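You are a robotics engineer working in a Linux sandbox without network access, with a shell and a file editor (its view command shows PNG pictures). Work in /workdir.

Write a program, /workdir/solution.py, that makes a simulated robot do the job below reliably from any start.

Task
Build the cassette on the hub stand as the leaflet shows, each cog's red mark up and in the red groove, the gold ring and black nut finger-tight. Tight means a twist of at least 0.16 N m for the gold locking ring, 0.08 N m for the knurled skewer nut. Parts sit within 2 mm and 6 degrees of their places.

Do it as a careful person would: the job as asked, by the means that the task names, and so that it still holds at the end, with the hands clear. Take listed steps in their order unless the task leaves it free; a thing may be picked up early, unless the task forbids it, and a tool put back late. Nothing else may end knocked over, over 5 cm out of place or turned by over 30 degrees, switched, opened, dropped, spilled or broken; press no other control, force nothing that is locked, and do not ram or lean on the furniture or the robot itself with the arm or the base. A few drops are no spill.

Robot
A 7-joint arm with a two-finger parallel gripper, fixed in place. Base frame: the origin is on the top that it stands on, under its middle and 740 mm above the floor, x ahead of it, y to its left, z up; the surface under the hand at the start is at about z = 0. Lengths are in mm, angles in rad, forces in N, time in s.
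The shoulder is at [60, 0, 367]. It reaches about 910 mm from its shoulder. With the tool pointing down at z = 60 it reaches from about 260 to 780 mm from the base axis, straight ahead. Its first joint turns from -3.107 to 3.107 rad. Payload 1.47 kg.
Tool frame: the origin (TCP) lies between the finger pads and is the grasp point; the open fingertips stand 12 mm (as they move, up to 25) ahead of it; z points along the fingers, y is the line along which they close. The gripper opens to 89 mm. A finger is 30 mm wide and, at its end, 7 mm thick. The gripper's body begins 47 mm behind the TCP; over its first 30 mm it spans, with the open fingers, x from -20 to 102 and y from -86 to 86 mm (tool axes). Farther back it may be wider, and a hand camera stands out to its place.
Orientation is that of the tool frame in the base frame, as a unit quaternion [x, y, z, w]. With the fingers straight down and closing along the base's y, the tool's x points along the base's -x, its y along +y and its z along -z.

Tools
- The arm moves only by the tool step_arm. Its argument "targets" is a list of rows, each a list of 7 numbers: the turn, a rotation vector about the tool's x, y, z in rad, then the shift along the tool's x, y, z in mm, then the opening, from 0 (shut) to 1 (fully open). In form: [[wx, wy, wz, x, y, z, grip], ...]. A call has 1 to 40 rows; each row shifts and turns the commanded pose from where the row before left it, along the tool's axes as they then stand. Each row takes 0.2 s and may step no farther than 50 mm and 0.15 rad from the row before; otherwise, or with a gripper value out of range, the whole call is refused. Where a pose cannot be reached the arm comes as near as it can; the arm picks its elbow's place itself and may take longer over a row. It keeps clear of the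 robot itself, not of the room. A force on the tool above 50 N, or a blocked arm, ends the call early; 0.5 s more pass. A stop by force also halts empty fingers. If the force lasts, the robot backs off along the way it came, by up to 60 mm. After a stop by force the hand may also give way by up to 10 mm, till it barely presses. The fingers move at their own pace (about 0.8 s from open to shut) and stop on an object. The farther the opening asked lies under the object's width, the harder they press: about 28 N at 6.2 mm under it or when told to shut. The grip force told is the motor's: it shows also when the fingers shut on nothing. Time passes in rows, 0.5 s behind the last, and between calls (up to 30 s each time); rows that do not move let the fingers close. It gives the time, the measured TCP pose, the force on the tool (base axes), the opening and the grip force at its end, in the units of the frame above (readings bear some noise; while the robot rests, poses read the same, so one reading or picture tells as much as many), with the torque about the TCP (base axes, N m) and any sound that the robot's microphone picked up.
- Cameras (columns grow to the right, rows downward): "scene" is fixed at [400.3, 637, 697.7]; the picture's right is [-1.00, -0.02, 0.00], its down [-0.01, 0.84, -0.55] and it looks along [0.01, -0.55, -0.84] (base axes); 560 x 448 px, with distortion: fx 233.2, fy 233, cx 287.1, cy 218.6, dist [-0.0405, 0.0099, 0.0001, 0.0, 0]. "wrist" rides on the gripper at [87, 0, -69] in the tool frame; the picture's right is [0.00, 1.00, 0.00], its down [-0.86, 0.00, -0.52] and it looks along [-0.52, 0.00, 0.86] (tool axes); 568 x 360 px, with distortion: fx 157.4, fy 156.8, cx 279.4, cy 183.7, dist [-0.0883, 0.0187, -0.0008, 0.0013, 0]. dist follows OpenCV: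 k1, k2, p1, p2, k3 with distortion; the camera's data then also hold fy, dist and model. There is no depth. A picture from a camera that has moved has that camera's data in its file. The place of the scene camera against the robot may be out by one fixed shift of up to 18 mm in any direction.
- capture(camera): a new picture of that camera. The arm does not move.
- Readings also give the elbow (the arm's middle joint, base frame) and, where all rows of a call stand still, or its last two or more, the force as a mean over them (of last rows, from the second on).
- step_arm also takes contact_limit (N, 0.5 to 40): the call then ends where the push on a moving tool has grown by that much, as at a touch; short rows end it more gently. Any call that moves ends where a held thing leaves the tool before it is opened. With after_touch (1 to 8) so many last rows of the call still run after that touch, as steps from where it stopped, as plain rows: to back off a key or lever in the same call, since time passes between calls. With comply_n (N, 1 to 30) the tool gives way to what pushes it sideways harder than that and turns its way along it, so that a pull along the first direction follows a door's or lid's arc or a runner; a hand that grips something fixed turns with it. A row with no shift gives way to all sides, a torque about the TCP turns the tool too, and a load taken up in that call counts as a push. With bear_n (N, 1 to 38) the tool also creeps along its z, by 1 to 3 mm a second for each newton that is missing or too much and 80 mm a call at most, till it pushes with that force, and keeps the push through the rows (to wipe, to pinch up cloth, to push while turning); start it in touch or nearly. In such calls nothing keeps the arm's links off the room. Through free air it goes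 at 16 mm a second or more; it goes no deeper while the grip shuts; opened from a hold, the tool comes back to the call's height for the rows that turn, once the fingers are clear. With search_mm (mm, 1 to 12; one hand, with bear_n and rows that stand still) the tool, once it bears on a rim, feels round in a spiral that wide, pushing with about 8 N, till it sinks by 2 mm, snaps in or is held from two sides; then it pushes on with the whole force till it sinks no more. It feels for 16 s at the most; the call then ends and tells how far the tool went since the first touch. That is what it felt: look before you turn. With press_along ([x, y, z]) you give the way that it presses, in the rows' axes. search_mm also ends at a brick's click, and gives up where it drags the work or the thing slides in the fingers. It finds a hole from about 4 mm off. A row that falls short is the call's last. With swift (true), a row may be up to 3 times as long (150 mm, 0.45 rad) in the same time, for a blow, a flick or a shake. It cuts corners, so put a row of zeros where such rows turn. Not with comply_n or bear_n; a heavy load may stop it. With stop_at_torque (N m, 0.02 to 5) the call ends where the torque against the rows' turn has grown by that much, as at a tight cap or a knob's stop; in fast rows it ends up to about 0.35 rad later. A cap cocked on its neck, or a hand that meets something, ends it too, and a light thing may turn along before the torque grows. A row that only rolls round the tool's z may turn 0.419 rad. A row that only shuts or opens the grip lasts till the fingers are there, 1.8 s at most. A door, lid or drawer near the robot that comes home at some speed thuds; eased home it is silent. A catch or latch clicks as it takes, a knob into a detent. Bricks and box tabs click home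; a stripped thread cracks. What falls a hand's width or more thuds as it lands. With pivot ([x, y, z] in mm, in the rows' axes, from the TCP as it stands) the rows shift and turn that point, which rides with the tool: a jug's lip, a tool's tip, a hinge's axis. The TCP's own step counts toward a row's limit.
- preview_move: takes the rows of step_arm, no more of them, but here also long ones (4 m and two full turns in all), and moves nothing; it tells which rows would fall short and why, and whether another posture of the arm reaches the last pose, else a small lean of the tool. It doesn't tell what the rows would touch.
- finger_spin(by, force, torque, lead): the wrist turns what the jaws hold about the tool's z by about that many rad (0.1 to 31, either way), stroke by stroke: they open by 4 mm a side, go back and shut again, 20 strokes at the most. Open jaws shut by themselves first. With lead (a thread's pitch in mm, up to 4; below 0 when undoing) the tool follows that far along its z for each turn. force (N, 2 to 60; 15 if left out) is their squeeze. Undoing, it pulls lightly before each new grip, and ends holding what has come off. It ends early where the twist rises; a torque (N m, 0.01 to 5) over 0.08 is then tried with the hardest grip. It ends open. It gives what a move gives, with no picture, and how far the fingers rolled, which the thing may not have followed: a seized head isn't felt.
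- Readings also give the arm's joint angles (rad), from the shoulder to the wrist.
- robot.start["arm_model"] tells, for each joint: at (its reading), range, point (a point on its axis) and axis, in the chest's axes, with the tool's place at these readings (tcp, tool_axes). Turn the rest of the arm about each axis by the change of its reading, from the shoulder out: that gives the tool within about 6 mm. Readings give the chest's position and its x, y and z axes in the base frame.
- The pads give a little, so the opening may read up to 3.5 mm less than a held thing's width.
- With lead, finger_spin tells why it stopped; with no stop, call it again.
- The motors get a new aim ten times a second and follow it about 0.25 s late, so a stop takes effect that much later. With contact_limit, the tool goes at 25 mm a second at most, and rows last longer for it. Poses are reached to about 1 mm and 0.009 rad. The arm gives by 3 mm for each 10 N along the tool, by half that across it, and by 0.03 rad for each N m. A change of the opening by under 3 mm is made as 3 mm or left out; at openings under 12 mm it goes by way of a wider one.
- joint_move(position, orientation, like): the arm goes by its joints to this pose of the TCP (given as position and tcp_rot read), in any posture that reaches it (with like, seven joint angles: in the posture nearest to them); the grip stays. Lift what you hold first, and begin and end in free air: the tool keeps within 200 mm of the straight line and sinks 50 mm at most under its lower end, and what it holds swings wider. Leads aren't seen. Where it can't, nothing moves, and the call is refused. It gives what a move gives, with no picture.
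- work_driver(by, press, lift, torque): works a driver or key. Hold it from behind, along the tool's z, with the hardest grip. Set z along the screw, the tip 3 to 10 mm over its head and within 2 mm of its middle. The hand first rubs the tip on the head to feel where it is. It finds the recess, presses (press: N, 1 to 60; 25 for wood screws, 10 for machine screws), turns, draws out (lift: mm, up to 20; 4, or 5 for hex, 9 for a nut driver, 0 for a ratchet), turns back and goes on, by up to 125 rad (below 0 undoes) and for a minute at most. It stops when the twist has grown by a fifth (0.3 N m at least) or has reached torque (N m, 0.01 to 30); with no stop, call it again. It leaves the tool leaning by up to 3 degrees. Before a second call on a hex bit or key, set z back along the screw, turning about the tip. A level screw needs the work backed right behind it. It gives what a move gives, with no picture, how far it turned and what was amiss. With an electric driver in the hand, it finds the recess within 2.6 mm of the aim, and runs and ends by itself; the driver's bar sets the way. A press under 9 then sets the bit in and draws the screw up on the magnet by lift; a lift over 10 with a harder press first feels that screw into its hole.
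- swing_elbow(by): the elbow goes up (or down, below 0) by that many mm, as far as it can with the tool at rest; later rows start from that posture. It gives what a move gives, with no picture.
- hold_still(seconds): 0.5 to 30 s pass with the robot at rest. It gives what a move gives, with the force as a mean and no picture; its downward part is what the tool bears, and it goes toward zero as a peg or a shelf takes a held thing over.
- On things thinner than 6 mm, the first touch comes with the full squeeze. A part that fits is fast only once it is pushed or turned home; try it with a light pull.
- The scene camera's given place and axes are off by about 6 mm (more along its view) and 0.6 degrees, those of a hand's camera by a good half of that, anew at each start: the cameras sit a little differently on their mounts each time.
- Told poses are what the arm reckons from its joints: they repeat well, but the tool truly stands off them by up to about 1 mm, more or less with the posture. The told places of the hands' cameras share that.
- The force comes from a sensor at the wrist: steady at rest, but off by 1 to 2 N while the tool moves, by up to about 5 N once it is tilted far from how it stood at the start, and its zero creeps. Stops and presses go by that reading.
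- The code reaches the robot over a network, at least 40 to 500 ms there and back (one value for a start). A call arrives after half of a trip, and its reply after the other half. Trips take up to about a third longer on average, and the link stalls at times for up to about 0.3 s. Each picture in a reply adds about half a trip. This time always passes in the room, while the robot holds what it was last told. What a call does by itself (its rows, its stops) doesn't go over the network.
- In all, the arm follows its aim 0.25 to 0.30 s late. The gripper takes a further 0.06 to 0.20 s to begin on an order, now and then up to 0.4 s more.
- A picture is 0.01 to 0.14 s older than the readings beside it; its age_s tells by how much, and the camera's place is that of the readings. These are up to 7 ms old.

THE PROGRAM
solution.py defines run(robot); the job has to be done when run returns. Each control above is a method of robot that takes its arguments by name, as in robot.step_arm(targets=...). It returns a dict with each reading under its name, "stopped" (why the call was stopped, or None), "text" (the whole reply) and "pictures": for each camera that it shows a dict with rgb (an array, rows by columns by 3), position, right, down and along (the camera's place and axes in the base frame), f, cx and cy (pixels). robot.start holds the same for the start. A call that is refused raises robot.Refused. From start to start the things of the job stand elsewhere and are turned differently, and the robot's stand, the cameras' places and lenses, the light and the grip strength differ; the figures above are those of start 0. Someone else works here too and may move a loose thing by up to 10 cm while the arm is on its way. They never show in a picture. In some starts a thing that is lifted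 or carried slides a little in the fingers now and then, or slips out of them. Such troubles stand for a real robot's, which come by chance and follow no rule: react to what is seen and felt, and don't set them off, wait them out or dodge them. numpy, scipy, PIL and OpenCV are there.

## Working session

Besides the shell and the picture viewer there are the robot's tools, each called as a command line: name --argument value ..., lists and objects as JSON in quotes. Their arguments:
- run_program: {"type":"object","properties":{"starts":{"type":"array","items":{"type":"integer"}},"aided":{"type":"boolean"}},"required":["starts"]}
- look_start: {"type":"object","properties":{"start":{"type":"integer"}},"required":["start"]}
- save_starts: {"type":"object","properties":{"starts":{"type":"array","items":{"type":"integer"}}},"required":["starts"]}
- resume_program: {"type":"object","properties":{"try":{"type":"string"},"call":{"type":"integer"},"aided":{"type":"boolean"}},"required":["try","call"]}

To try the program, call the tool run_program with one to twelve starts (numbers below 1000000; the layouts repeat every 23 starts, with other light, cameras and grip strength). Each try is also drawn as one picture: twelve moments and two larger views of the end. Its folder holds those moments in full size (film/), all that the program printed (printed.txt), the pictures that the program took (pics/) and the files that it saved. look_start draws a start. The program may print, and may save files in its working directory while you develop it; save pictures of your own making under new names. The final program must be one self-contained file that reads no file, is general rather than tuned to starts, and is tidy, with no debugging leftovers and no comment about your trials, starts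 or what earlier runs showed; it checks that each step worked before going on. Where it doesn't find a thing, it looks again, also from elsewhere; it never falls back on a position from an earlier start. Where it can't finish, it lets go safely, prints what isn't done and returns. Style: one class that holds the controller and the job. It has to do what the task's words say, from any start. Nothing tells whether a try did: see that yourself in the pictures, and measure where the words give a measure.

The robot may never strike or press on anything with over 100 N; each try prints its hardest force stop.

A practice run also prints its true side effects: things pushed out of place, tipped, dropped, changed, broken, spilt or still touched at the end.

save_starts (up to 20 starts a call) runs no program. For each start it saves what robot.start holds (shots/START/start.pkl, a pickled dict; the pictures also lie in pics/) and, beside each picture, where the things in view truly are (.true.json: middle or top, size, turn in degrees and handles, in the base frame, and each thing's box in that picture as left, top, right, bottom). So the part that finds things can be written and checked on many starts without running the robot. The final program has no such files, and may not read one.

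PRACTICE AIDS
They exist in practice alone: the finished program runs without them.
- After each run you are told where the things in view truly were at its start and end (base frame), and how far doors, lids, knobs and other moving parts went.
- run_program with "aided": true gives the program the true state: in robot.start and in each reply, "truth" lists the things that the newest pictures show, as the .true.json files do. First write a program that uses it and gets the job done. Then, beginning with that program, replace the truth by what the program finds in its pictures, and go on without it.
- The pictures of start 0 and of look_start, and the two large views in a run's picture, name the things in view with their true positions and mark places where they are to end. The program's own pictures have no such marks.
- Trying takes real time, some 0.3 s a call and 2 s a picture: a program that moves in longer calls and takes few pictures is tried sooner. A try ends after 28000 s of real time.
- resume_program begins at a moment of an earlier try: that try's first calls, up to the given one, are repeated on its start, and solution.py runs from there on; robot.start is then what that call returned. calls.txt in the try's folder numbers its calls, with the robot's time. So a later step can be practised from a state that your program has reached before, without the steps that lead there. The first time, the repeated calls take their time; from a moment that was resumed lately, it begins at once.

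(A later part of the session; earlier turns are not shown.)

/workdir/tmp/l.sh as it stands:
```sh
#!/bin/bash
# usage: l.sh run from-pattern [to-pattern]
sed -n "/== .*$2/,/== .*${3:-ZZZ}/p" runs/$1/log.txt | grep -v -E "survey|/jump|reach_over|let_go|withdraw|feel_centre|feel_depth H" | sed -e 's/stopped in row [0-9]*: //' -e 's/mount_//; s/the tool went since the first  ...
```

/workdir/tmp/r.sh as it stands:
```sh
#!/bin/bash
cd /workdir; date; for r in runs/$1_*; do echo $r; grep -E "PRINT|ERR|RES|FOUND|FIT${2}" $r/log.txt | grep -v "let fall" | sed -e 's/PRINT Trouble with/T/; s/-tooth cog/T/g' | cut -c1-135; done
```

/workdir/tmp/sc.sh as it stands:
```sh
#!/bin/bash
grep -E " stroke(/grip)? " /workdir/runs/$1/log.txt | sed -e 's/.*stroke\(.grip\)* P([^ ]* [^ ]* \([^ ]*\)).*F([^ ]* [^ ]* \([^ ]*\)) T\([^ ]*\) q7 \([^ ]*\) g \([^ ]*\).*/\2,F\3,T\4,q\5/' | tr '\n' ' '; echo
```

run_program --starts '[112,113,114,115,116,117,118,119,120,121,122,123]'

```text
start 112: the program ran to its end; ended at 1045 s after 488 calls; force stops 5, the hardest at 79 N; side effects: none; picture: runs/035_start112/film.png
truly, at the start (base frame, mm): cog spacer middle [304.0, -180.0, 24.0], turned -2.0 degrees; thirty two tooth cog middle [751.0, 57.0, 78.0], turned 178.0 degrees; cog spacer middle [381.0, -182.0, 24.0], turned -2.0 degrees; twenty eight tooth cog middle [341.0, 71.0, 70.0], turned 178.0 degrees; cog spacer middle [459.0, -185.0, 24.0], turned -2.0 degrees; twenty four tooth cog middle [749.0, 10.0, 62.0], turned 178.0 degrees; cog spacer middle [537.0, -188.0, 24.0], turned -2.0 degrees; twenty one tooth cog middle [339.0, 24.0, 56.0], turned 178.0 degrees; cog spacer middle [615.0, -190.0, 24.0], turned -2.0 degrees; eighteen tooth cog middle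 [338.0, -23.0, 50.0], turned 178.0 degrees; cog spacer middle [693.0, -193.0, 24.0], turned -2.0 degrees; sixteen tooth cog middle [748.0, -37.0, 46.0], turned 178.0 degrees; cog spacer middle [771.0, -195.0, 24.0], turned -2.0 degrees; fourteen tooth cog middle [740.0, -114.0, 21.0], turned -27.0 degrees; twelve tooth cog middle [340.0, -101.0, 22.0], turned 38.0 degrees; gold locking ring middle [445.0, -115.0, 25.0], turned -2.0 degrees
truly, at the end (base frame, mm): thirty two tooth cog middle [544.0, 4.0, 130.0], turned -2.0 degrees; twenty eight tooth cog middle [544.0, 4.0, 135.0], turned -3.0 degrees; twenty four tooth cog middle [544.0, 4.0, 139.0], turned -3.0 degrees; twenty one tooth cog middle [544.0, 4.0, 144.0], turned -3.0 degrees; eighteen tooth cog middle [544.0, 4.0, 149.0], turned -3.0 degrees; sixteen tooth cog middle [544.0, 4.0, 153.0], turned -1.0 degrees; fourteen tooth cog middle [544.0, 4.0, 158.0], turned -1.0 degrees; twelve tooth cog middle [544.0, 4.0, 161.0], turned -1.0 degrees; gold locking ring middle [544.0, 4.0, 163.0], turned 126.0 degrees; knurled skewer nut middle [500.0, -118.0, 22.0], turned 67.0 degrees; hub stand middle [544.0, 4.0, 101.0], turned -2.0 degrees; cassette board middle [542.0, -66.0, 14.0], turned -2.0 degrees; rusty bearing middle [343.0, 146.0, 24.0], turned 178.0 degrees; cassette leaflet middle [610.0, 268.0, 133.0], turned -9.0 degrees; scrap tray middle [239.0, 164.0, 13.0], turned -2.0 degrees

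start 113: the program ran to its end; ended at 914 s after 455 calls; force stops 0; side effects: none; picture: runs/035_start113/film.png
truly, at the start (base frame, mm): cog spacer middle [334.0, 78.0, 24.0], turned 39.0 degrees; thirty two tooth cog middle [518.0, 550.0, 78.0], turned -141.0 degrees; cog spacer middle [395.0, 127.0, 24.0], turned 39.0 degrees; twenty eight tooth cog middle [199.0, 292.0, 70.0], turned -141.0 degrees; cog spacer middle [456.0, 176.0, 24.0], turned 39.0 degrees; twenty four tooth cog middle [547.0, 513.0, 62.0], turned -141.0 degrees; cog spacer middle [516.0, 225.0, 24.0], turned 39.0 degrees; twenty one tooth cog middle [228.0, 255.0, 56.0], turned -141.0 degrees; cog spacer middle [577.0, 274.0, 24.0], turned 39.0 degrees; eighteen tooth cog middle [258.0, 219.0, 50.0], turned -141.0 degrees; cog spacer middle [638.0, 323.0, 24.0], turned 39.0 degrees; sixteen tooth cog middle [577.0, 477.0, 46.0], turned -141.0 degrees; cog spacer middle [698.0, 372.0, 24.0], turned 39.0 degrees; fourteen tooth cog middle [622.0, 413.0, 21.0], turned 14.0 degrees; twelve tooth cog middle [311.0, 162.0, 22.0], turned 79.0 degrees; gold locking ring middle [399.0, 220.0, 25.0], turned 39.0 degrees
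truly, at the end (base frame, mm): thirty two tooth cog middle [396.0, 375.0, 130.0], turned 39.0 degrees; twenty eight tooth cog middle [396.0, 374.0, 135.0], turned 38.0 degrees; twenty four tooth cog middle [396.0, 374.0, 139.0], turned 38.0 degrees; twenty one tooth cog middle [396.0, 374.0, 144.0], turned 38.0 degrees; eighteen tooth cog middle [396.0, 374.0, 149.0], turned 38.0 degrees; sixteen tooth cog middle [396.0, 374.0, 153.0], turned 38.0 degrees; fourteen tooth cog middle [396.0, 374.0, 158.0], turned 38.0 degrees; twelve tooth cog middle [396.0, 374.0, 161.0], turned 38.0 degrees; gold locking ring middle [396.0, 375.0, 163.0], turned 154.0 degrees; knurled skewer nut middle [396.0, 375.0, 185.0], turned -43.0 degrees; hub stand middle [396.0, 375.0, 101.0], turned 39.0 degrees; cassette board middle [440.0, 320.0, 14.0], turned 39.0 degrees; cassette leaflet middle [282.0, 628.0, 133.0], turned 49.0 degrees; rusty bearing middle [152.0, 350.0, 24.0], turned -141.0 degrees; scrap tray middle [60.0, 296.0, 13.0], turned 39.0 degrees

start 114: the program ran to its end; ended at 1093 s after 465 calls; force stops 0; side effects: none; picture: runs/035_start114/film.png
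truly, at the start (base frame, mm): cog spacer middle [308.0, -166.0, 24.0], turned -4.0 degrees; thirty two tooth cog middle [764.0, 52.0, 78.0], turned 176.0 degrees; cog spacer middle [386.0, -172.0, 24.0], turned -4.0 degrees; twenty eight tooth cog middle [355.0, 83.0, 70.0], turned 176.0 degrees; cog spacer middle [463.0, -178.0, 24.0], turned -4.0 degrees; twenty four tooth cog middle [761.0, 5.0, 62.0], turned 176.0 degrees; cog spacer middle [541.0, -184.0, 24.0], turned -4.0 degrees; twenty one tooth cog middle [352.0, 36.0, 56.0], turned 176.0 degrees; cog spacer middle [619.0, -189.0, 24.0], turned -4.0 degrees; eighteen tooth cog middle [348.0, -11.0, 50.0], turned 176.0 degrees; cog spacer middle [697.0, -195.0, 24.0], turned -4.0 degrees; sixteen tooth cog middle [757.0, -42.0, 46.0], turned 176.0 degrees; cog spacer middle [774.0, -201.0, 24.0], turned -4.0 degrees; fourteen tooth cog middle [747.0, -119.0, 21.0], turned -29.0 degrees; twelve tooth cog middle [348.0, -89.0, 22.0], turned 36.0 degrees; gold locking ring middle [452.0, -107.0, 25.0], turned -4.0 degrees
truly, at the end (base frame, mm): thirty two tooth cog middle [556.0, 8.0, 130.0], turned -5.0 degrees; twenty eight tooth cog middle [556.0, 8.0, 135.0], turned -5.0 degrees; twenty four tooth cog middle [556.0, 8.0, 139.0], turned -5.0 degrees; twenty one tooth cog middle [556.0, 8.0, 144.0], turned -5.0 degrees; eighteen tooth cog middle [556.0, 8.0, 149.0], turned -5.0 degrees; sixteen tooth cog middle [556.0, 8.0, 153.0], turned -5.0 degrees; fourteen tooth cog middle [556.0, 8.0, 158.0], turned -5.0 degrees; twelve tooth cog middle [556.0, 8.0, 161.0], turned -4.0 degrees; gold locking ring middle [556.0, 8.0, 163.0], turned 113.0 degrees; knurled skewer nut middle [556.0, 8.0, 185.0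], turned 32.0 degrees; hub stand middle [556.0, 8.0, 101.0], turned -4.0 degrees; cassette board middle [550.0, -62.0, 14.0], turned -4.0 degrees; cassette leaflet middle [671.0, 269.0, 133.0], turned -21.0 degrees; rusty bearing middle [361.0, 158.0, 24.0], turned 176.0 degrees; scrap tray middle [257.0, 180.0, 13.0], turned -4.0 degrees

start 115: the program ran to its end; ended at 968 s after 462 calls; force stops 0; side effects: none; picture: runs/035_start115/film.png
truly, at the start (base frame, mm): cog spacer middle [322.0, 107.0, 24.0], turned 41.0 degrees; thirty two tooth cog middle [486.0, 586.0, 78.0], turned -139.0 degrees; cog spacer middle [381.0, 159.0, 24.0], turned 41.0 degrees; twenty eight tooth cog middle [178.0, 316.0, 70.0], turned -139.0 degrees; cog spacer middle [440.0, 210.0, 24.0], turned 41.0 degrees; twenty four tooth cog middle [517.0, 551.0, 62.0], turned -139.0 degrees; cog spacer middle [498.0, 262.0, 24.0], turned 41.0 degrees; twenty one tooth cog middle [209.0, 280.0, 56.0], turned -139.0 degrees; cog spacer middle [557.0, 313.0, 24.0], turned 41.0 degrees; eighteen tooth cog middle [240.0, 245.0, 50.0], turned -139.0 degrees; cog spacer middle [615.0, 365.0, 24.0], turned 41.0 degrees; sixteen tooth cog middle [548.0, 515.0, 46.0], turned -139.0 degrees; cog spacer middle [674.0, 416.0, 24.0], turned 41.0 degrees; fourteen tooth cog middle [596.0, 454.0, 21.0], turned 16.0 degrees; twelve tooth cog middle [295.0, 190.0, 22.0], turned 81.0 degrees; gold locking ring middle [381.0, 251.0, 25.0], turned 41.0 degrees
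truly, at the end (base frame, mm): thirty two tooth cog middle [372.0, 406.0, 130.0], turned 40.0 degrees; twenty eight tooth cog middle [372.0, 406.0, 135.0], turned 40.0 degrees; twenty four tooth cog middle [372.0, 406.0, 139.0], turned 40.0 degrees; twenty one tooth cog middle [372.0, 406.0, 144.0], turned 40.0 degrees; eighteen tooth cog middle [372.0, 406.0, 149.0], turned 40.0 degrees; sixteen tooth cog middle [372.0, 406.0, 153.0], turned 40.0 degrees; fourteen tooth cog middle [372.0, 406.0, 158.0], turned 40.0 degrees; twelve tooth cog middle [372.0, 406.0, 161.0], turned 40.0 degrees; gold locking ring middle [372.0, 406.0, 163.0], turned 151.0 degrees; knurled skewer nut middle [372.0, 406.0, 185.0], turned -116.0 degrees; hub stand middle [372.0, 406.0, 101.0], turned 41.0 degrees; cassette board middle [418.0, 353.0, 14.0], turned 41.0 degrees; rusty bearing middle [128.0, 372.0, 24.0], turned -139.0 degrees; cassette leaflet middle [197.0, 645.0, 133.0], turned 40.0 degrees; scrap tray middle [40.0, 314.0, 13.0], turned 41.0 degrees

start 116: the program ran to its end; ended at 983 s after 447 calls; force stops 5, the hardest at 85 N; side effects: none; picture: runs/035_start116/film.png
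truly, at the start (base frame, mm): cog spacer middle [314.0, -224.0, 24.0], turned -1.0 degrees; thirty two tooth cog middle [759.0, 18.0, 78.0], turned 179.0 degrees; cog spacer middle [392.0, -226.0, 24.0], turned -1.0 degrees; twenty eight tooth cog middle [349.0, 27.0, 70.0], turned 179.0 degrees; cog spacer middle [470.0, -228.0, 24.0], turned -1.0 degrees; twenty four tooth cog middle [758.0, -29.0, 62.0], turned 179.0 degrees; cog spacer middle [548.0, -230.0, 24.0], turned -1.0 degrees; twenty one tooth cog middle [348.0, -20.0, 56.0], turned 179.0 degrees; cog spacer middle [626.0, -231.0, 24.0], turned -1.0 degrees; eighteen tooth cog middle [347.0, -67.0, 50.0], turned 179.0 degrees; cog spacer middle [704.0, -233.0, 24.0], turned -1.0 degrees; sixteen tooth cog middle [757.0, -76.0, 46.0], turned 179.0 degrees; cog spacer middle [782.0, -235.0, 24.0], turned -1.0 degrees; fourteen tooth cog middle [750.0, -154.0, 21.0], turned -26.0 degrees; twelve tooth cog middle [350.0, -145.0, 22.0], turned 39.0 degrees; gold locking ring middle [455.0, -157.0, 25.0], turned -1.0 degrees
truly, at the end (base frame, mm): thirty two tooth cog middle [553.0, -38.0, 130.0], turned -2.0 degrees; twenty eight tooth cog middle [553.0, -38.0, 135.0], turned -2.0 degrees; twenty four tooth cog middle [553.0, -38.0, 139.0], turned -2.0 degrees; twenty one tooth cog middle [553.0, -38.0, 144.0], turned -2.0 degrees; eighteen tooth cog middle [553.0, -38.0, 149.0], turned -2.0 degrees; sixteen tooth cog middle [553.0, -38.0, 153.0], turned -1.0 degrees; fourteen tooth cog middle [553.0, -38.0, 158.0], turned -1.0 degrees; twelve tooth cog middle [553.0, -38.0, 161.0], turned -1.0 degrees; gold locking ring middle [553.0, -38.0, 163.0], turned 124.0 degrees; knurled skewer nut middle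 [654.0, 42.0, 22.0], turned 54.0 degrees; hub stand middle [553.0, -38.0, 101.0], turned -1.0 degrees; cassette leaflet middle [613.0, 234.0, 133.0], turned -11.0 degrees; cassette board middle [551.0, -108.0, 14.0], turned -1.0 degrees; rusty bearing middle [351.0, 102.0, 24.0], turned 179.0 degrees

start 117: the program ran to its end; ended at 957 s after 467 calls; force stops 0; side effects: none; picture: runs/035_start117/film.png
truly, at the start (base frame, mm): cog spacer middle [296.0, -106.0, 24.0], turned -4.0 degrees; thirty two tooth cog middle [752.0, 115.0, 78.0], turned 176.0 degrees; cog spacer middle [374.0, -111.0, 24.0], turned -4.0 degrees; twenty eight tooth cog middle [343.0, 143.0, 70.0], turned 176.0 degrees; cog spacer middle [452.0, -117.0, 24.0], turned -4.0 degrees; twenty four tooth cog middle [748.0, 68.0, 62.0], turned 176.0 degrees; cog spacer middle [529.0, -122.0, 24.0], turned -4.0 degrees; twenty one tooth cog middle [339.0, 97.0, 56.0], turned 176.0 degrees; cog spacer middle [607.0, -128.0, 24.0], turned -4.0 degrees; eighteen tooth cog middle [336.0, 50.0, 50.0], turned 176.0 degrees; cog spacer middle [685.0, -133.0, 24.0], turned -4.0 degrees; sixteen tooth cog middle [745.0, 21.0, 46.0], turned 176.0 degrees; cog spacer middle [763.0, -139.0, 24.0], turned -4.0 degrees; fourteen tooth cog middle [735.0, -56.0, 21.0], turned -29.0 degrees; twelve tooth cog middle [336.0, -28.0, 22.0], turned 36.0 degrees; gold locking ring middle [440.0, -46.0, 25.0], turned -4.0 degrees
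truly, at the end (base frame, mm): thirty two tooth cog middle [543.0, 69.0, 130.0], turned -5.0 degrees; twenty eight tooth cog middle [543.0, 69.0, 135.0], turned -5.0 degrees; twenty four tooth cog middle [543.0, 69.0, 139.0], turned -5.0 degrees; twenty one tooth cog middle [543.0, 69.0, 144.0], turned -5.0 degrees; eighteen tooth cog middle [543.0, 69.0, 149.0], turned -5.0 degrees; sixteen tooth cog middle [543.0, 69.0, 153.0], turned -5.0 degrees; fourteen tooth cog middle [543.0, 69.0, 158.0], turned -5.0 degrees; twelve tooth cog middle [543.0, 69.0, 161.0], turned -5.0 degrees; gold locking ring middle [543.0, 69.0, 163.0], turned 107.0 degrees; knurled skewer nut middle [543.0, 69.0, 185.0], turned 146.0 degrees; hub stand middle [543.0, 69.0, 101.0], turned -4.0 degrees; cassette board middle [538.0, 0.0, 14.0], turned -4.0 degrees; cassette leaflet middle [663.0, 306.0, 133.0], turned 4.0 degrees; rusty bearing middle [348.0, 219.0, 24.0], turned 176.0 degrees; scrap tray middle [244.0, 241.0, 13.0], turned -4.0 degrees

start 118: the program ran to its end; ended at 1059 s after 477 calls; force stops 0; side effects: none; picture: runs/035_start118/film.png
truly, at the start (base frame, mm): cog spacer middle [341.0, -125.0, 24.0], turned 3.0 degrees; thirty two tooth cog middle [767.0, 150.0, 78.0], turned -177.0 degrees; cog spacer middle [419.0, -121.0, 24.0], turned 3.0 degrees; twenty eight tooth cog middle [357.0, 128.0, 70.0], turned -177.0 degrees; cog spacer middle [497.0, -117.0, 24.0], turned 3.0 degrees; twenty four tooth cog middle [769.0, 103.0, 62.0], turned -177.0 degrees; cog spacer middle [575.0, -113.0, 24.0], turned 3.0 degrees; twenty one tooth cog middle [360.0, 81.0, 56.0], turned -177.0 degrees; cog spacer middle [653.0, -108.0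, 24.0], turned 3.0 degrees; eighteen tooth cog middle [362.0, 34.0, 50.0], turned -177.0 degrees; cog spacer middle [731.0, -104.0, 24.0], turned 3.0 degrees; sixteen tooth cog middle [772.0, 56.0, 46.0], turned -177.0 degrees; cog spacer middle [809.0, -100.0, 24.0], turned 3.0 degrees; fourteen tooth cog middle [771.0, -22.0, 21.0], turned -22.0 degrees; twelve tooth cog middle [371.0, -43.0, 22.0], turned 43.0 degrees; gold locking ring middle [476.0, -47.0, 25.0], turned 3.0 degrees
truly, at the end (base frame, mm): thirty two tooth cog middle [565.0, 79.0, 130.0], turned 2.0 degrees; twenty eight tooth cog middle [565.0, 79.0, 135.0], turned 2.0 degrees; twenty four tooth cog middle [565.0, 79.0, 139.0], turned 2.0 degrees; twenty one tooth cog middle [565.0, 79.0, 144.0], turned 2.0 degrees; eighteen tooth cog middle [565.0, 79.0, 149.0], turned 2.0 degrees; sixteen tooth cog middle [565.0, 79.0, 153.0], turned 2.0 degrees; fourteen tooth cog middle [565.0, 79.0, 158.0], turned 2.0 degrees; twelve tooth cog middle [565.0, 79.0, 161.0], turned 2.0 degrees; gold locking ring middle [565.0, 79.0, 163.0], turned 126.0 degrees; knurled skewer nut middle [565.0, 79.0, 185.0], turned 122.0 degrees; hub stand middle [565.0, 79.0, 101.0], turned 3.0 degrees; cassette board middle [569.0, 9.0, 14.0], turned 3.0 degrees; cassette leaflet middle [620.0, 362.0, 133.0], turned 12.0 degrees; rusty bearing middle [353.0, 203.0, 24.0], turned -177.0 degrees; scrap tray middle [248.0, 213.0, 13.0], turned 3.0 degrees

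start 119: the program ran to its end; ended at 976 s after 495 calls; force stops 0; side effects: none; picture: runs/035_start119/film.png
truly, at the start (base frame, mm): cog spacer middle [266.0, 85.0, 24.0], turned 2.0 degrees; thirty two tooth cog middle [698.0, 349.0, 78.0], turned -178.0 degrees; cog spacer middle [344.0, 87.0, 24.0], turned 2.0 degrees; twenty eight tooth cog middle [289.0, 338.0, 70.0], turned -178.0 degrees; cog spacer middle [422.0, 89.0, 24.0], turned 2.0 degrees; twenty four tooth cog middle [700.0, 302.0, 62.0], turned -178.0 degrees; cog spacer middle [500.0, 91.0, 24.0], turned 2.0 degrees; twenty one tooth cog middle [290.0, 291.0, 56.0], turned -178.0 degrees; cog spacer middle [578.0, 94.0, 24.0], turned 2.0 degrees; eighteen tooth cog middle [291.0, 244.0, 50.0], turned -178.0 degrees; cog spacer middle [656.0, 96.0, 24.0], turned 2.0 degrees; sixteen tooth cog middle [701.0, 255.0, 46.0], turned -178.0 degrees; cog spacer middle [734.0, 98.0, 24.0], turned 2.0 degrees; fourteen tooth cog middle [698.0, 177.0, 21.0], turned -23.0 degrees; twelve tooth cog middle [298.0, 166.0, 22.0], turned 42.0 degrees; gold locking ring middle [403.0, 159.0, 25.0], turned 2.0 degrees
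truly, at the end (base frame, mm): thirty two tooth cog middle [495.0, 283.0, 130.0], turned 1.0 degrees; twenty eight tooth cog middle [495.0, 283.0, 135.0], turned 1.0 degrees; twenty four tooth cog middle [495.0, 283.0, 139.0], turned 1.0 degrees; twenty one tooth cog middle [495.0, 283.0, 144.0], turned 1.0 degrees; eighteen tooth cog middle [495.0, 283.0, 149.0], turned 1.0 degrees; sixteen tooth cog middle [495.0, 283.0, 153.0], turned 1.0 degrees; fourteen tooth cog middle [495.0, 283.0, 158.0], turned 1.0 degrees; twelve tooth cog middle [495.0, 283.0, 161.0], turned 2.0 degrees; gold locking ring middle [495.0, 283.0, 163.0], turned 121.0 degrees; knurled skewer nut middle [495.0, 283.0, 185.0], turned 147.0 degrees; hub stand middle [495.0, 283.0, 101.0], turned 1.0 degrees; cassette board middle [497.0, 213.0, 14.0], turned 2.0 degrees; cassette leaflet middle [558.0, 502.0, 133.0], turned -1.0 degrees; rusty bearing middle [287.0, 413.0, 24.0], turned -178.0 degrees; scrap tray middle [181.0, 425.0, 13.0], turned 2.0 degrees

start 120: the program ran to its end; ended at 989 s after 441 calls; force stops 0; side effects: none; picture: runs/035_start120/film.png
truly, at the start (base frame, mm): cog spacer middle [291.0, -200.0, 24.0], turned 4.0 degrees; thirty two tooth cog middle [712.0, 81.0, 78.0], turned -176.0 degrees; cog spacer middle [369.0, -194.0, 24.0], turned 4.0 degrees; twenty eight tooth cog middle [303.0, 53.0, 70.0], turned -176.0 degrees; cog spacer middle [446.0, -189.0, 24.0], turned 4.0 degrees; twenty four tooth cog middle [715.0, 35.0, 62.0], turned -176.0 degrees; cog spacer middle [524.0, -184.0, 24.0], turned 4.0 degrees; twenty one tooth cog middle [306.0, 6.0, 56.0], turned -176.0 degrees; cog spacer middle [602.0, -178.0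, 24.0], turned 4.0 degrees; eighteen tooth cog middle [309.0, -40.0, 50.0], turned -176.0 degrees; cog spacer middle [680.0, -173.0, 24.0], turned 4.0 degrees; sixteen tooth cog middle [718.0, -12.0, 46.0], turned -176.0 degrees; cog spacer middle [758.0, -168.0, 24.0], turned 4.0 degrees; fourteen tooth cog middle [718.0, -90.0, 21.0], turned -21.0 degrees; twelve tooth cog middle [319.0, -118.0, 22.0], turned 44.0 degrees; gold locking ring middle [425.0, -120.0, 25.0], turned 4.0 degrees
truly, at the end (base frame, mm): thirty two tooth cog middle [511.0, 8.0, 130.0], turned 3.0 degrees; twenty eight tooth cog middle [511.0, 8.0, 135.0], turned 3.0 degrees; twenty four tooth cog middle [511.0, 8.0, 139.0], turned 3.0 degrees; twenty one tooth cog middle [511.0, 8.0, 144.0], turned 3.0 degrees; eighteen tooth cog middle [511.0, 8.0, 149.0], turned 3.0 degrees; sixteen tooth cog middle [511.0, 8.0, 153.0], turned 4.0 degrees; fourteen tooth cog middle [511.0, 8.0, 158.0], turned 4.0 degrees; twelve tooth cog middle [511.0, 8.0, 161.0], turned 3.0 degrees; gold locking ring middle [511.0, 8.0, 163.0], turned 129.0 degrees; knurled skewer nut middle [511.0, 8.0, 185.0], turned -180.0 degrees; hub stand middle [511.0, 8.0, 101.0], turned 4.0 degrees; cassette board middle [516.0, -62.0, 14.0], turned 4.0 degrees; cassette leaflet middle [583.0, 252.0, 133.0], turned -3.0 degrees; rusty bearing middle [297.0, 128.0, 24.0], turned -176.0 degrees; scrap tray middle [192.0, 136.0, 13.0], turned 4.0 degrees

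start 121: the program ran to its end; ended at 957 s after 459 calls; force stops 0; side effects: none; picture: runs/035_start121/film.png
truly, at the start (base frame, mm): cog spacer middle [299.0, -97.0, 24.0], turned -5.0 degrees; thirty two tooth cog middle [758.0, 117.0, 78.0], turned 175.0 degrees; cog spacer middle [377.0, -104.0, 24.0], turned -5.0 degrees; twenty eight tooth cog middle [349.0, 151.0, 70.0], turned 175.0 degrees; cog spacer middle [455.0, -110.0, 24.0], turned -5.0 degrees; twenty four tooth cog middle [754.0, 70.0, 62.0], turned 175.0 degrees; cog spacer middle [532.0, -117.0, 24.0], turned -5.0 degrees; twenty one tooth cog middle [345.0, 105.0, 56.0], turned 175.0 degrees; cog spacer middle [610.0, -123.0, 24.0], turned -5.0 degrees; eighteen tooth cog middle [341.0, 58.0, 50.0], turned 175.0 degrees; cog spacer middle [688.0, -130.0, 24.0], turned -5.0 degrees; sixteen tooth cog middle [750.0, 24.0, 46.0], turned 175.0 degrees; cog spacer middle [766.0, -136.0, 24.0], turned -5.0 degrees; fourteen tooth cog middle [738.0, -53.0, 21.0], turned -30.0 degrees; twelve tooth cog middle [340.0, -20.0, 22.0], turned 35.0 degrees; gold locking ring middle [444.0, -39.0, 25.0], turned -5.0 degrees
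truly, at the end (base frame, mm): thirty two tooth cog middle [549.0, 74.0, 130.0], turned -5.0 degrees; twenty eight tooth cog middle [549.0, 75.0, 135.0], turned -5.0 degrees; twenty four tooth cog middle [549.0, 75.0, 139.0], turned -6.0 degrees; twenty one tooth cog middle [549.0, 75.0, 144.0], turned -6.0 degrees; eighteen tooth cog middle [549.0, 75.0, 149.0], turned -6.0 degrees; sixteen tooth cog middle [549.0, 75.0, 153.0], turned -6.0 degrees; fourteen tooth cog middle [549.0, 75.0, 158.0], turned -4.0 degrees; twelve tooth cog middle [549.0, 75.0, 161.0], turned -4.0 degrees; gold locking ring middle [549.0, 75.0, 163.0], turned 120.0 degrees; knurled skewer nut middle [549.0, 75.0, 185.0], turned -8.0 degrees; hub stand middle [549.0, 75.0, 101.0], turned -5.0 degrees; cassette board middle [543.0, 5.0, 14.0], turned -5.0 degrees; cassette leaflet middle [680.0, 309.0, 133.0], turned -10.0 degrees; rusty bearing middle [355.0, 226.0, 24.0], turned 175.0 degrees; scrap tray middle [252.0, 250.0, 13.0], turned -5.0 degrees

start 122: the program ran to its end; ended at 1264 s after 508 calls; force stops 0; side effects: none; picture: runs/035_start122/film.png
truly, at the start (base frame, mm): cog spacer middle [334.0, 140.0, 24.0], turned 50.0 degrees; thirty two tooth cog middle [426.0, 637.0, 78.0], turned -130.0 degrees; cog spacer middle [385.0, 199.0, 24.0], turned 50.0 degrees; twenty eight tooth cog middle [161.0, 324.0, 70.0], turned -130.0 degrees; cog spacer middle [435.0, 259.0, 24.0], turned 50.0 degrees; twenty four tooth cog middle [461.0, 607.0, 62.0], turned -130.0 degrees; cog spacer middle [485.0, 318.0, 24.0], turned 50.0 degrees; twenty one tooth cog middle [197.0, 294.0, 56.0], turned -130.0 degrees; cog spacer middle [536.0, 378.0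, 24.0], turned 50.0 degrees; eighteen tooth cog middle [232.0, 264.0, 50.0], turned -130.0 degrees; cog spacer middle [586.0, 437.0, 24.0], turned 50.0 degrees; sixteen tooth cog middle [497.0, 577.0, 46.0], turned -130.0 degrees; cog spacer middle [636.0, 497.0, 24.0], turned 50.0 degrees; fourteen tooth cog middle [553.0, 523.0, 21.0], turned 25.0 degrees; twelve tooth cog middle [295.0, 217.0, 22.0], turned 90.0 degrees; gold locking ring middle [371.0, 291.0, 25.0], turned 50.0 degrees
truly, at the end (base frame, mm): thirty two tooth cog middle [339.0, 443.0, 130.0], turned 49.0 degrees; twenty eight tooth cog middle [339.0, 443.0, 135.0], turned 49.0 degrees; twenty four tooth cog middle [339.0, 443.0, 139.0], turned 49.0 degrees; twenty one tooth cog middle [339.0, 443.0, 144.0], turned 49.0 degrees; eighteen tooth cog middle [339.0, 443.0, 149.0], turned 49.0 degrees; sixteen tooth cog middle [339.0, 443.0, 153.0], turned 49.0 degrees; fourteen tooth cog middle [339.0, 443.0, 158.0], turned 49.0 degrees; twelve tooth cog middle [339.0, 443.0, 161.0], turned 49.0 degrees; gold locking ring middle [339.0, 443.0, 163.0], turned 171.0 degrees; knurled skewer nut middle [339.0, 443.0, 185.0], turned -35.0 degrees; hub stand middle [339.0, 443.0, 101.0], turned 50.0 degrees; cassette board middle [392.0, 397.0, 14.0], turned 50.0 degrees; rusty bearing middle [103.0, 373.0, 24.0], turned -130.0 degrees; cassette leaflet middle [188.0, 708.0, 133.0], turned 42.0 degrees; scrap tray middle [24.0, 303.0, 13.0], turned 50.0 degrees

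start 123: the program ran to its end; ended at 960 s after 463 calls; force stops 0; side effects: none; picture: runs/035_start123/film.png
truly, at the start (base frame, mm): cog spacer middle [324.0, -241.0, 24.0], turned -4.0 degrees; thirty two tooth cog middle [779.0, -20.0, 78.0], turned 176.0 degrees; cog spacer middle [402.0, -247.0, 24.0], turned -4.0 degrees; twenty eight tooth cog middle [370.0, 8.0, 70.0], turned 176.0 degrees; cog spacer middle [479.0, -252.0, 24.0], turned -4.0 degrees; twenty four tooth cog middle [776.0, -67.0, 62.0], turned 176.0 degrees; cog spacer middle [557.0, -257.0, 24.0], turned -4.0 degrees; twenty one tooth cog middle [367.0, -39.0, 56.0], turned 176.0 degrees; cog spacer middle [635.0, -263.0, 24.0], turned -4.0 degrees; eighteen tooth cog middle [364.0, -86.0, 50.0], turned 176.0 degrees; cog spacer middle [713.0, -268.0, 24.0], turned -4.0 degrees; sixteen tooth cog middle [773.0, -114.0, 46.0], turned 176.0 degrees; cog spacer middle [791.0, -273.0, 24.0], turned -4.0 degrees; fourteen tooth cog middle [762.0, -191.0, 21.0], turned -29.0 degrees; twelve tooth cog middle [363.0, -164.0, 22.0], turned 36.0 degrees; gold locking ring middle [467.0, -181.0, 25.0], turned -4.0 degrees
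truly, at the end (base frame, mm): thirty two tooth cog middle [571.0, -66.0, 130.0], turned -4.0 degrees; twenty eight tooth cog middle [570.0, -66.0, 135.0], turned -5.0 degrees; twenty four tooth cog middle [570.0, -66.0, 139.0], turned -5.0 degrees; twenty one tooth cog middle [570.0, -66.0, 144.0], turned -5.0 degrees; eighteen tooth cog middle [570.0, -66.0, 149.0], turned -5.0 degrees; sixteen tooth cog middle [570.0, -66.0, 153.0], turned -5.0 degrees; fourteen tooth cog middle [570.0, -66.0, 158.0], turned -5.0 degrees; twelve tooth cog middle [570.0, -66.0, 161.0], turned -5.0 degrees; gold locking ring middle [570.0, -66.0, 163.0], turned 126.0 degrees; knurled skewer nut middle [570.0, -66.0, 185.0], turned -9.0 degrees; hub stand middle [570.0, -66.0, 101.0], turned -4.0 degrees; cassette board middle [566.0, -136.0, 14.0], turned -4.0 degrees; cassette leaflet middle [698.0, 194.0, 133.0], turned -6.0 degrees; rusty bearing middle [375.0, 83.0, 24.0], turned 176.0 degrees; scrap tray middle [271.0, 105.0, 13.0], turned -4.0 degrees
```

```bash
cd /workdir && tmp/r.sh 035
```

```text
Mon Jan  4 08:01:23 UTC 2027
runs/035_start112
T the 14T: stopped in row 5: the held thing left the tool; the commanded pose is now the measured one
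FIT 3.38 (200.1 80.5 20.5) (-0.03 0.00 1.00)
FOUND (200.0 80.0 21.0) n (0.00 -0.00 1.00) mark (-0.43 -0.90 0.00) []
T the skewer nut: stopped in row 5: the force on the tool passed its limit at 79 N (the readings are from after the stop); the commande
T the skewer nut: stopped in row 5: the force on the tool passed its limit at 70 N (the readings are from after the stop); the commande
T the skewer nut: stopped in row 5: the force on the tool passed its limit at 68 N (the readings are from after the stop); the commande
FOUND (-39.5 68.5 22.0) n (0.00 0.00 1.00) mark (-0.00 -1.00 -0.00) []
T the skewer nut: stopped in row 6: the force on the tool passed its limit at 64 N (the readings are from after the stop); the commande
T the skewer nut: stopped in row 5: the force on the tool passed its limit at 63 N (the readings are from after the stop); the commande
PRINT Stopped: the skewer nut could not be fitted. Not done: the skewer nut
runs/035_start113
FOUND (114.0 120.1 22.0) n (0.00 0.00 1.00) mark (-0.00 -1.00 -0.00) []
runs/035_start114
FOUND (105.3 145.7 22.0) n (0.00 0.00 1.00) mark (-0.00 -1.00 -0.00) []
runs/035_start115
FOUND (-107.1 230.6 22.0) n (0.00 0.00 1.00) mark (-0.00 -1.00 -0.00) []
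runs/035_start116
T the skewer nut: stopped in row 5: the force on the tool passed its limit at 84 N (the readings are from after the stop); the commande
T the skewer nut: stopped in row 5: the force on the tool passed its limit at 75 N (the readings are from after the stop); the commande
T the skewer nut: stopped in row 5: the force on the tool passed its limit at 50 N (the readings are from after the stop); the commande
T the skewer nut: stopped in row 5: the force on the tool passed its limit at 85 N (the readings are from after the stop); the commande
T the skewer nut: stopped in row 5: the force on the tool passed its limit at 77 N (the readings are from after the stop); the commande
PRINT Stopped: the skewer nut could not be fitted. Not done: the skewer nut
runs/035_start117
FOUND (31.2 55.3 22.0) n (0.00 0.00 1.00) mark (-0.00 -1.00 -0.00) []
runs/035_start118
FOUND (-193.9 275.3 22.0) n (0.00 0.00 1.00) mark (-0.00 -1.00 -0.00) []
T the skewer nut: the fingers did not get it
FOUND (146.7 -60.1 10.0) n (0.00 0.00 1.00) mark (-0.00 -1.00 -0.00) []
runs/035_start119
T the 14T: stopped in row 6: the held thing left the tool; the commanded pose is now the measured one
FIT 3.41 (199.8 80.1 21.1) (-0.06 -0.02 1.00)
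FOUND (200.0 80.0 21.0) n (-0.00 0.00 1.00) mark (-0.43 -0.90 0.00) []
FOUND (-22.7 70.9 22.0) n (0.00 0.00 1.00) mark (-0.00 -1.00 -0.00) []
runs/035_start120
FOUND (119.2 90.9 22.0) n (0.00 0.00 1.00) mark (-0.00 -1.00 -0.00) []
runs/035_start121
FOUND (92.5 -53.3 10.0) n (0.00 0.00 1.00) mark (-0.00 -1.00 -0.00) []
runs/035_start122
T the 18T: the fingers met something beside it
FIT 0.94 (-203.9 163.0 43.4) (-0.15 -0.45 0.88)
FIT 1.49 (-204.3 156.6 48.8) (-0.01 -0.98 0.19)
FOUND (-204.3 156.6 48.8) n (-0.01 -0.98 0.19) mark (-0.10 0.19 0.98) []
T the 18T: stopped in row 5: the held thing left the tool; the commanded pose is now the measured one
FIT 0.96 (-204.5 157.2 50.8) (0.04 -1.00 -0.02)
FOUND (-204.5 157.2 50.8) n (0.04 -1.00 -0.02) mark (-0.12 -0.02 0.99) []
FOUND (142.6 162.3 22.0) n (0.00 0.00 1.00) mark (-0.00 -1.00 -0.00) []
runs/035_start123
FOUND (122.4 137.3 22.0) n (0.00 0.00 1.00) mark (-0.00 -1.00 -0.00) []
```

```bash
cd /workdir
for s in 112 116; do sed -n '/== the skewer/,$p' runs/035_start$s/log.txt | sed -e 's/stops so far.*hardest at//; s/  */ /g' | cut -c1-120 | head -17; done; sed -n '/== the skewer/,$p' runs/035_start112/log.txt | grep -A6 FOUND | cut -c1-120
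```

```text
== the skewer nut
418 915s withdraw P(-0.6 192.3 239.8) e(-0.5 0.1 -0.2) F(0.4 0.1 -0.3) g 46.4 
419 920s track/jump P(-0.5 79.7 259.8) F(-0.1 -0.0 -0.2) g 46.4 
420 921s track/grip P(-0.5 79.7 259.8) e(-0.5 -0.3 -0.2) F(-0.0 -0.0 -0.3) g 88.5 
MOVE (-0.04 -0.15 0.01)
422 924s track/jump P(-0.6 80.0 260.2) e(-0.6 0.0 0.2) F(-0.1 -0.2 -0.3) g 88.5 
423 927s find/jump P(-0.6 80.2 259.9) e(-0.6 0.2 -0.1) F(-0.1 -0.2 -0.4) g 88.5 
424 929s find P(129.7 89.7 259.7) e(-0.3 -0.3 -0.3) F(-0.2 -0.1 0.1) g 88.5 
426 932s find P(-129.1 89.7 260.9) e(0.9 -0.3 0.9) F(-0.1 -0.3 -0.4) g 88.5 
428 936s locate_nut/jump P(-39.1 67.8 270.0) F(0.2 0.0 -0.1) g 88.5 
429 938s locate_nut P(-40.2 67.2 96.1) F(-1.0 -1.5 0.5) g 88.5 STOP 79 N stopped in row 5: the force on the tool passed 
PRINT Trouble with the skewer nut: stopped in row 5: the force on the tool passed its limit at 79 N (the readings are fr
430 940s mount/grip P(-39.9 67.4 96.5) e(0.3 0.2 0.4) F(-0.1 -0.3 0.2) g 88.5 79 N
431 942s withdraw P(-41.7 67.1 239.9) e(-1.5 -0.0 -0.1) F(0.0 0.0 -0.3) g 88.5 79 N
432 945s track/jump P(-0.1 80.2 259.6) F(-0.0 0.3 -0.4) g 88.5 79 N
433 946s track/grip P(-0.2 80.3 259.7) e(-0.2 0.3 -0.3) F(-0.0 0.0 -0.3) g 88.5 79 N
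MOVE (0.17 -0.30 -0.01)
== the skewer nut
382 864s withdraw P(-0.3 191.7 240.4) e(-0.6 -0.1 0.4) F(-0.1 -0.2 0.4) g 46.4 
383 865s track/jump P(-0.1 79.7 259.3) F(0.5 -0.1 0.3) g 46.4 
384 867s track/grip P(-0.0 79.6 259.5) e(-0.0 -0.4 -0.5) F(-0.2 -0.1 0.3) g 88.7 
MOVE (0.37 0.18 -0.02)
386 870s track/jump P(-0.0 80.1 259.6) e(-0.0 0.1 -0.4) F(-0.2 -0.4 0.3) g 88.7 
387 873s find/jump P(0.4 80.3 259.5) e(0.4 0.3 -0.5) F(-0.4 -0.2 0.4) g 88.7 
388 874s find P(129.8 90.1 259.9) e(-0.2 0.1 -0.1) F(0.2 -0.3 0.4) g 88.7 
390 877s find P(-130.9 90.0 259.6) e(-0.9 -0.0 -0.4) F(-0.2 -0.0 0.3) g 88.7 
392 882s locate_nut/jump P(104.6 259.1 269.8) F(-0.3 -0.4 0.5) g 88.7 
393 884s locate_nut P(105.6 260.5 100.8) F(0.5 -0.1 0.9) g 88.7 STOP 84 N stopped in row 5: the force on the tool passed
PRINT Trouble with the skewer nut: stopped in row 5: the force on the tool passed its limit at 84 N (the readings are fr
394 886s mount/grip P(105.7 261.6 101.4) e(0.1 1.1 0.6) F(-0.1 -0.5 0.4) g 88.7 84 N
395 888s withdraw P(105.7 261.0 241.0) e(0.1 0.5 1.0) F(-0.2 -0.3 0.4) g 88.7 84 N
396 890s track/jump P(0.1 80.2 259.7) F(0.1 -0.1 0.3) g 88.7 84 N
397 892s track/grip P(0.1 80.2 259.8) e(0.1 0.2 -0.2) F(0.0 -0.1 0.3) g 88.7 84 N
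MOVE (0.12 0.07 0.00)
FOUND (-39.5 68.5 22.0) n (0.00 0.00 1.00) mark (-0.00 -1.00 -0.00) []
472 1018s reach_over P(-41.4 71.6 91.3)  F(0.1 0.0 1.7)  g 30.0 STOP stops so far: 4, the hardest at 79 N stopped in row
PRINT Trouble with the skewer nut: stopped in row 6: the force on the tool passed its limit at 64 N (the readings are fr
473 1019s mount/grip P(-41.3 71.8 91.6) e(0.1 0.2 0.3) F(-0.2 -0.3 0.6)  g 30.0  stops so far: 4, the hardest at 79 N
474 1021s withdraw P(-40.1 72.3 240.5) e(1.4 0.6 0.5) F(0.2 0.3 0.1)  g 30.0  stops so far: 4, the hardest at 79 N
475 1023s track/jump P(-0.2 80.3 260.0)  F(0.1 0.3 -0.1)  g 30.0  stops so far: 4, the hardest at 79 N
476 1025s track/grip P(-0.2 80.3 260.1) e(-0.2 0.3 0.1) F(0.1 0.0 -0.1)  g 88.9  stops so far: 4, the hardest at 79 N
```

```bash
cd /workdir && tmp/l.sh 035_start122 "18-tooth" "spacer 6" | grep -v locate | head -24;  tmp/l.sh 035_start112 "14-tooth" "12-tooth" | head -8; tmp/l.sh 035_start119 "14-tooth" "12-tooth" | head -8
```

```text
== the 18-tooth cog
198 506s track/grip P(0.1 80.2 260.2) e(0.1 0.2 0.2) F(-0.9 -0.2 -0.1) g 88.7 
MOVE (0.04 0.04 -0.02)
202 518s take/feel P(-216.5 156.5 106.9) F(-0.8 -0.4 -0.1) g 20.3 STOP stops so far: 1 the arm was blocked (arm near the robot's body); =M
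PRINT Trouble with the 18-tooth cog: the fingers met something beside it
203 519s mount/grip P(-216.6 156.4 106.9) e(-0.1 -0.1 0.0) F(-0.8 -0.3 -0.2) g 20.3 stops so far: 1
206 526s track/grip P(0.2 80.0 260.2) e(0.2 0.0 0.2) F(-0.9 0.0 -0.3) g 88.4 stops so far: 1
MOVE (-0.06 0.07 -0.03)
FIT 0.94 (-203.9 163.0 43.4) (-0.15 -0.45 0.88)
220 557s find P(129.8 89.7 259.9) e(-0.2 -0.3 -0.1) F(-0.8 0.2 -0.8) g 88.4 stops so far: 1
222 560s find P(-130.5 90.1 260.0) e(-0.5 0.1 0.0) F(-0.7 0.1 -0.1) g 88.4 stops so far: 1
FIT 1.49 (-204.3 156.6 48.8) (-0.01 -0.98 0.19)
FOUND (-204.3 156.6 48.8) n (-0.01 -0.98 0.19) mark (-0.10 0.19 0.98) []
235 592s take/feel P(-218.0 165.4 95.1) e(-0.3 -0.0 -0.0) F(-1.0 0.1 0.1) g 19.6 stops so far: 1
236 593s take/grip P(-217.7 163.1 95.1) e(-0.0 -2.4 -0.0) F(-0.6 -2.6 0.2) g 4.0 stops so far: 1
237 595s carry P(-218.3 170.4 188.2) F(-0.9 -0.5 -0.1) g 0.0 STOP stops so far: 1 the held thing left the tool; =M
PRINT Trouble with the 18-tooth cog: the held thing left the tool; the commanded pose is now the measured one
238 596s mount/grip P(-218.4 170.5 188.1) e(-0.1 0.1 -0.1) F(-0.7 -0.6 -0.1) g 0.0 stops so far: 1
241 603s track/grip P(-0.2 79.8 259.8) e(-0.2 -0.2 -0.2) F(-0.7 -0.2 -0.1) g 88.7 stops so far: 1
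MOVE (-0.02 0.27 -0.07)
FIT 0.96 (-204.5 157.2 50.8) (0.04 -1.00 -0.02)
FOUND (-204.5 157.2 50.8) n (0.04 -1.00 -0.02) mark (-0.12 -0.02 0.99) []
256 636s take/feel P(-218.8 155.5 97.7) e(0.1 -0.3 0.1) F(-0.2 -0.1 0.3) g 20.0 stops so far: 1
257 637s take/grip P(-219.1 156.5 97.5) e(-0.2 0.8 -0.1) F(-0.5 1.8 0.1) g 2.3 stops so far: 1
== the 14-tooth cog
275 616s track/grip P(-0.1 80.0 260.2) e(-0.1 0.0 0.2) F(-0.3 -0.3 -0.2) g 88.9 
MOVE (-0.07 0.16 -0.01)
280 628s take/feel P(199.5 80.2 37.5) e(-0.5 0.2 -1.6) F(-0.3 -0.4 -0.1) g 71.0 
281 630s take/grip P(199.4 80.2 37.6) e(-0.6 0.2 -1.5) F(-0.4 -0.3 0.1) g 60.5 
282 631s carry P(198.6 80.4 55.5) F(-0.5 -0.0 -0.4) g 53.4 STOP the held thing left the tool; =M
PRINT Trouble with the 14-tooth cog: the held thing left the tool; the commanded pose is now the measured one
283 632s mount/grip P(198.6 80.4 55.4) e(0.0 0.0 -0.1) F(-0.4 -0.2 -0.2) g 53.4 
== the 14-tooth cog
291 585s track/grip P(0.1 79.8 260.1) e(0.1 -0.2 0.1) F(-0.0 0.3 -0.0) g 88.7 
MOVE (-0.00 -0.30 -0.04)
295 593s take/feel P(200.6 80.4 39.5) e(0.6 0.4 0.4) F(-0.3 0.1 -0.1) g 70.7 
296 596s take/grip P(200.8 80.4 39.7) e(0.8 0.4 0.6) F(-0.1 0.2 0.2) g 60.5 
297 598s carry P(200.4 80.2 65.5) F(-0.1 0.4 0.0) g 52.7 STOP the held thing left the tool; =M
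PRINT Trouble with the 14-tooth cog: the held thing left the tool; the commanded pose is now the measured one
298 598s mount/grip P(200.2 80.1 65.0) e(-0.2 -0.1 -0.5) F(-0.1 0.3 0.0) g 52.7 
```

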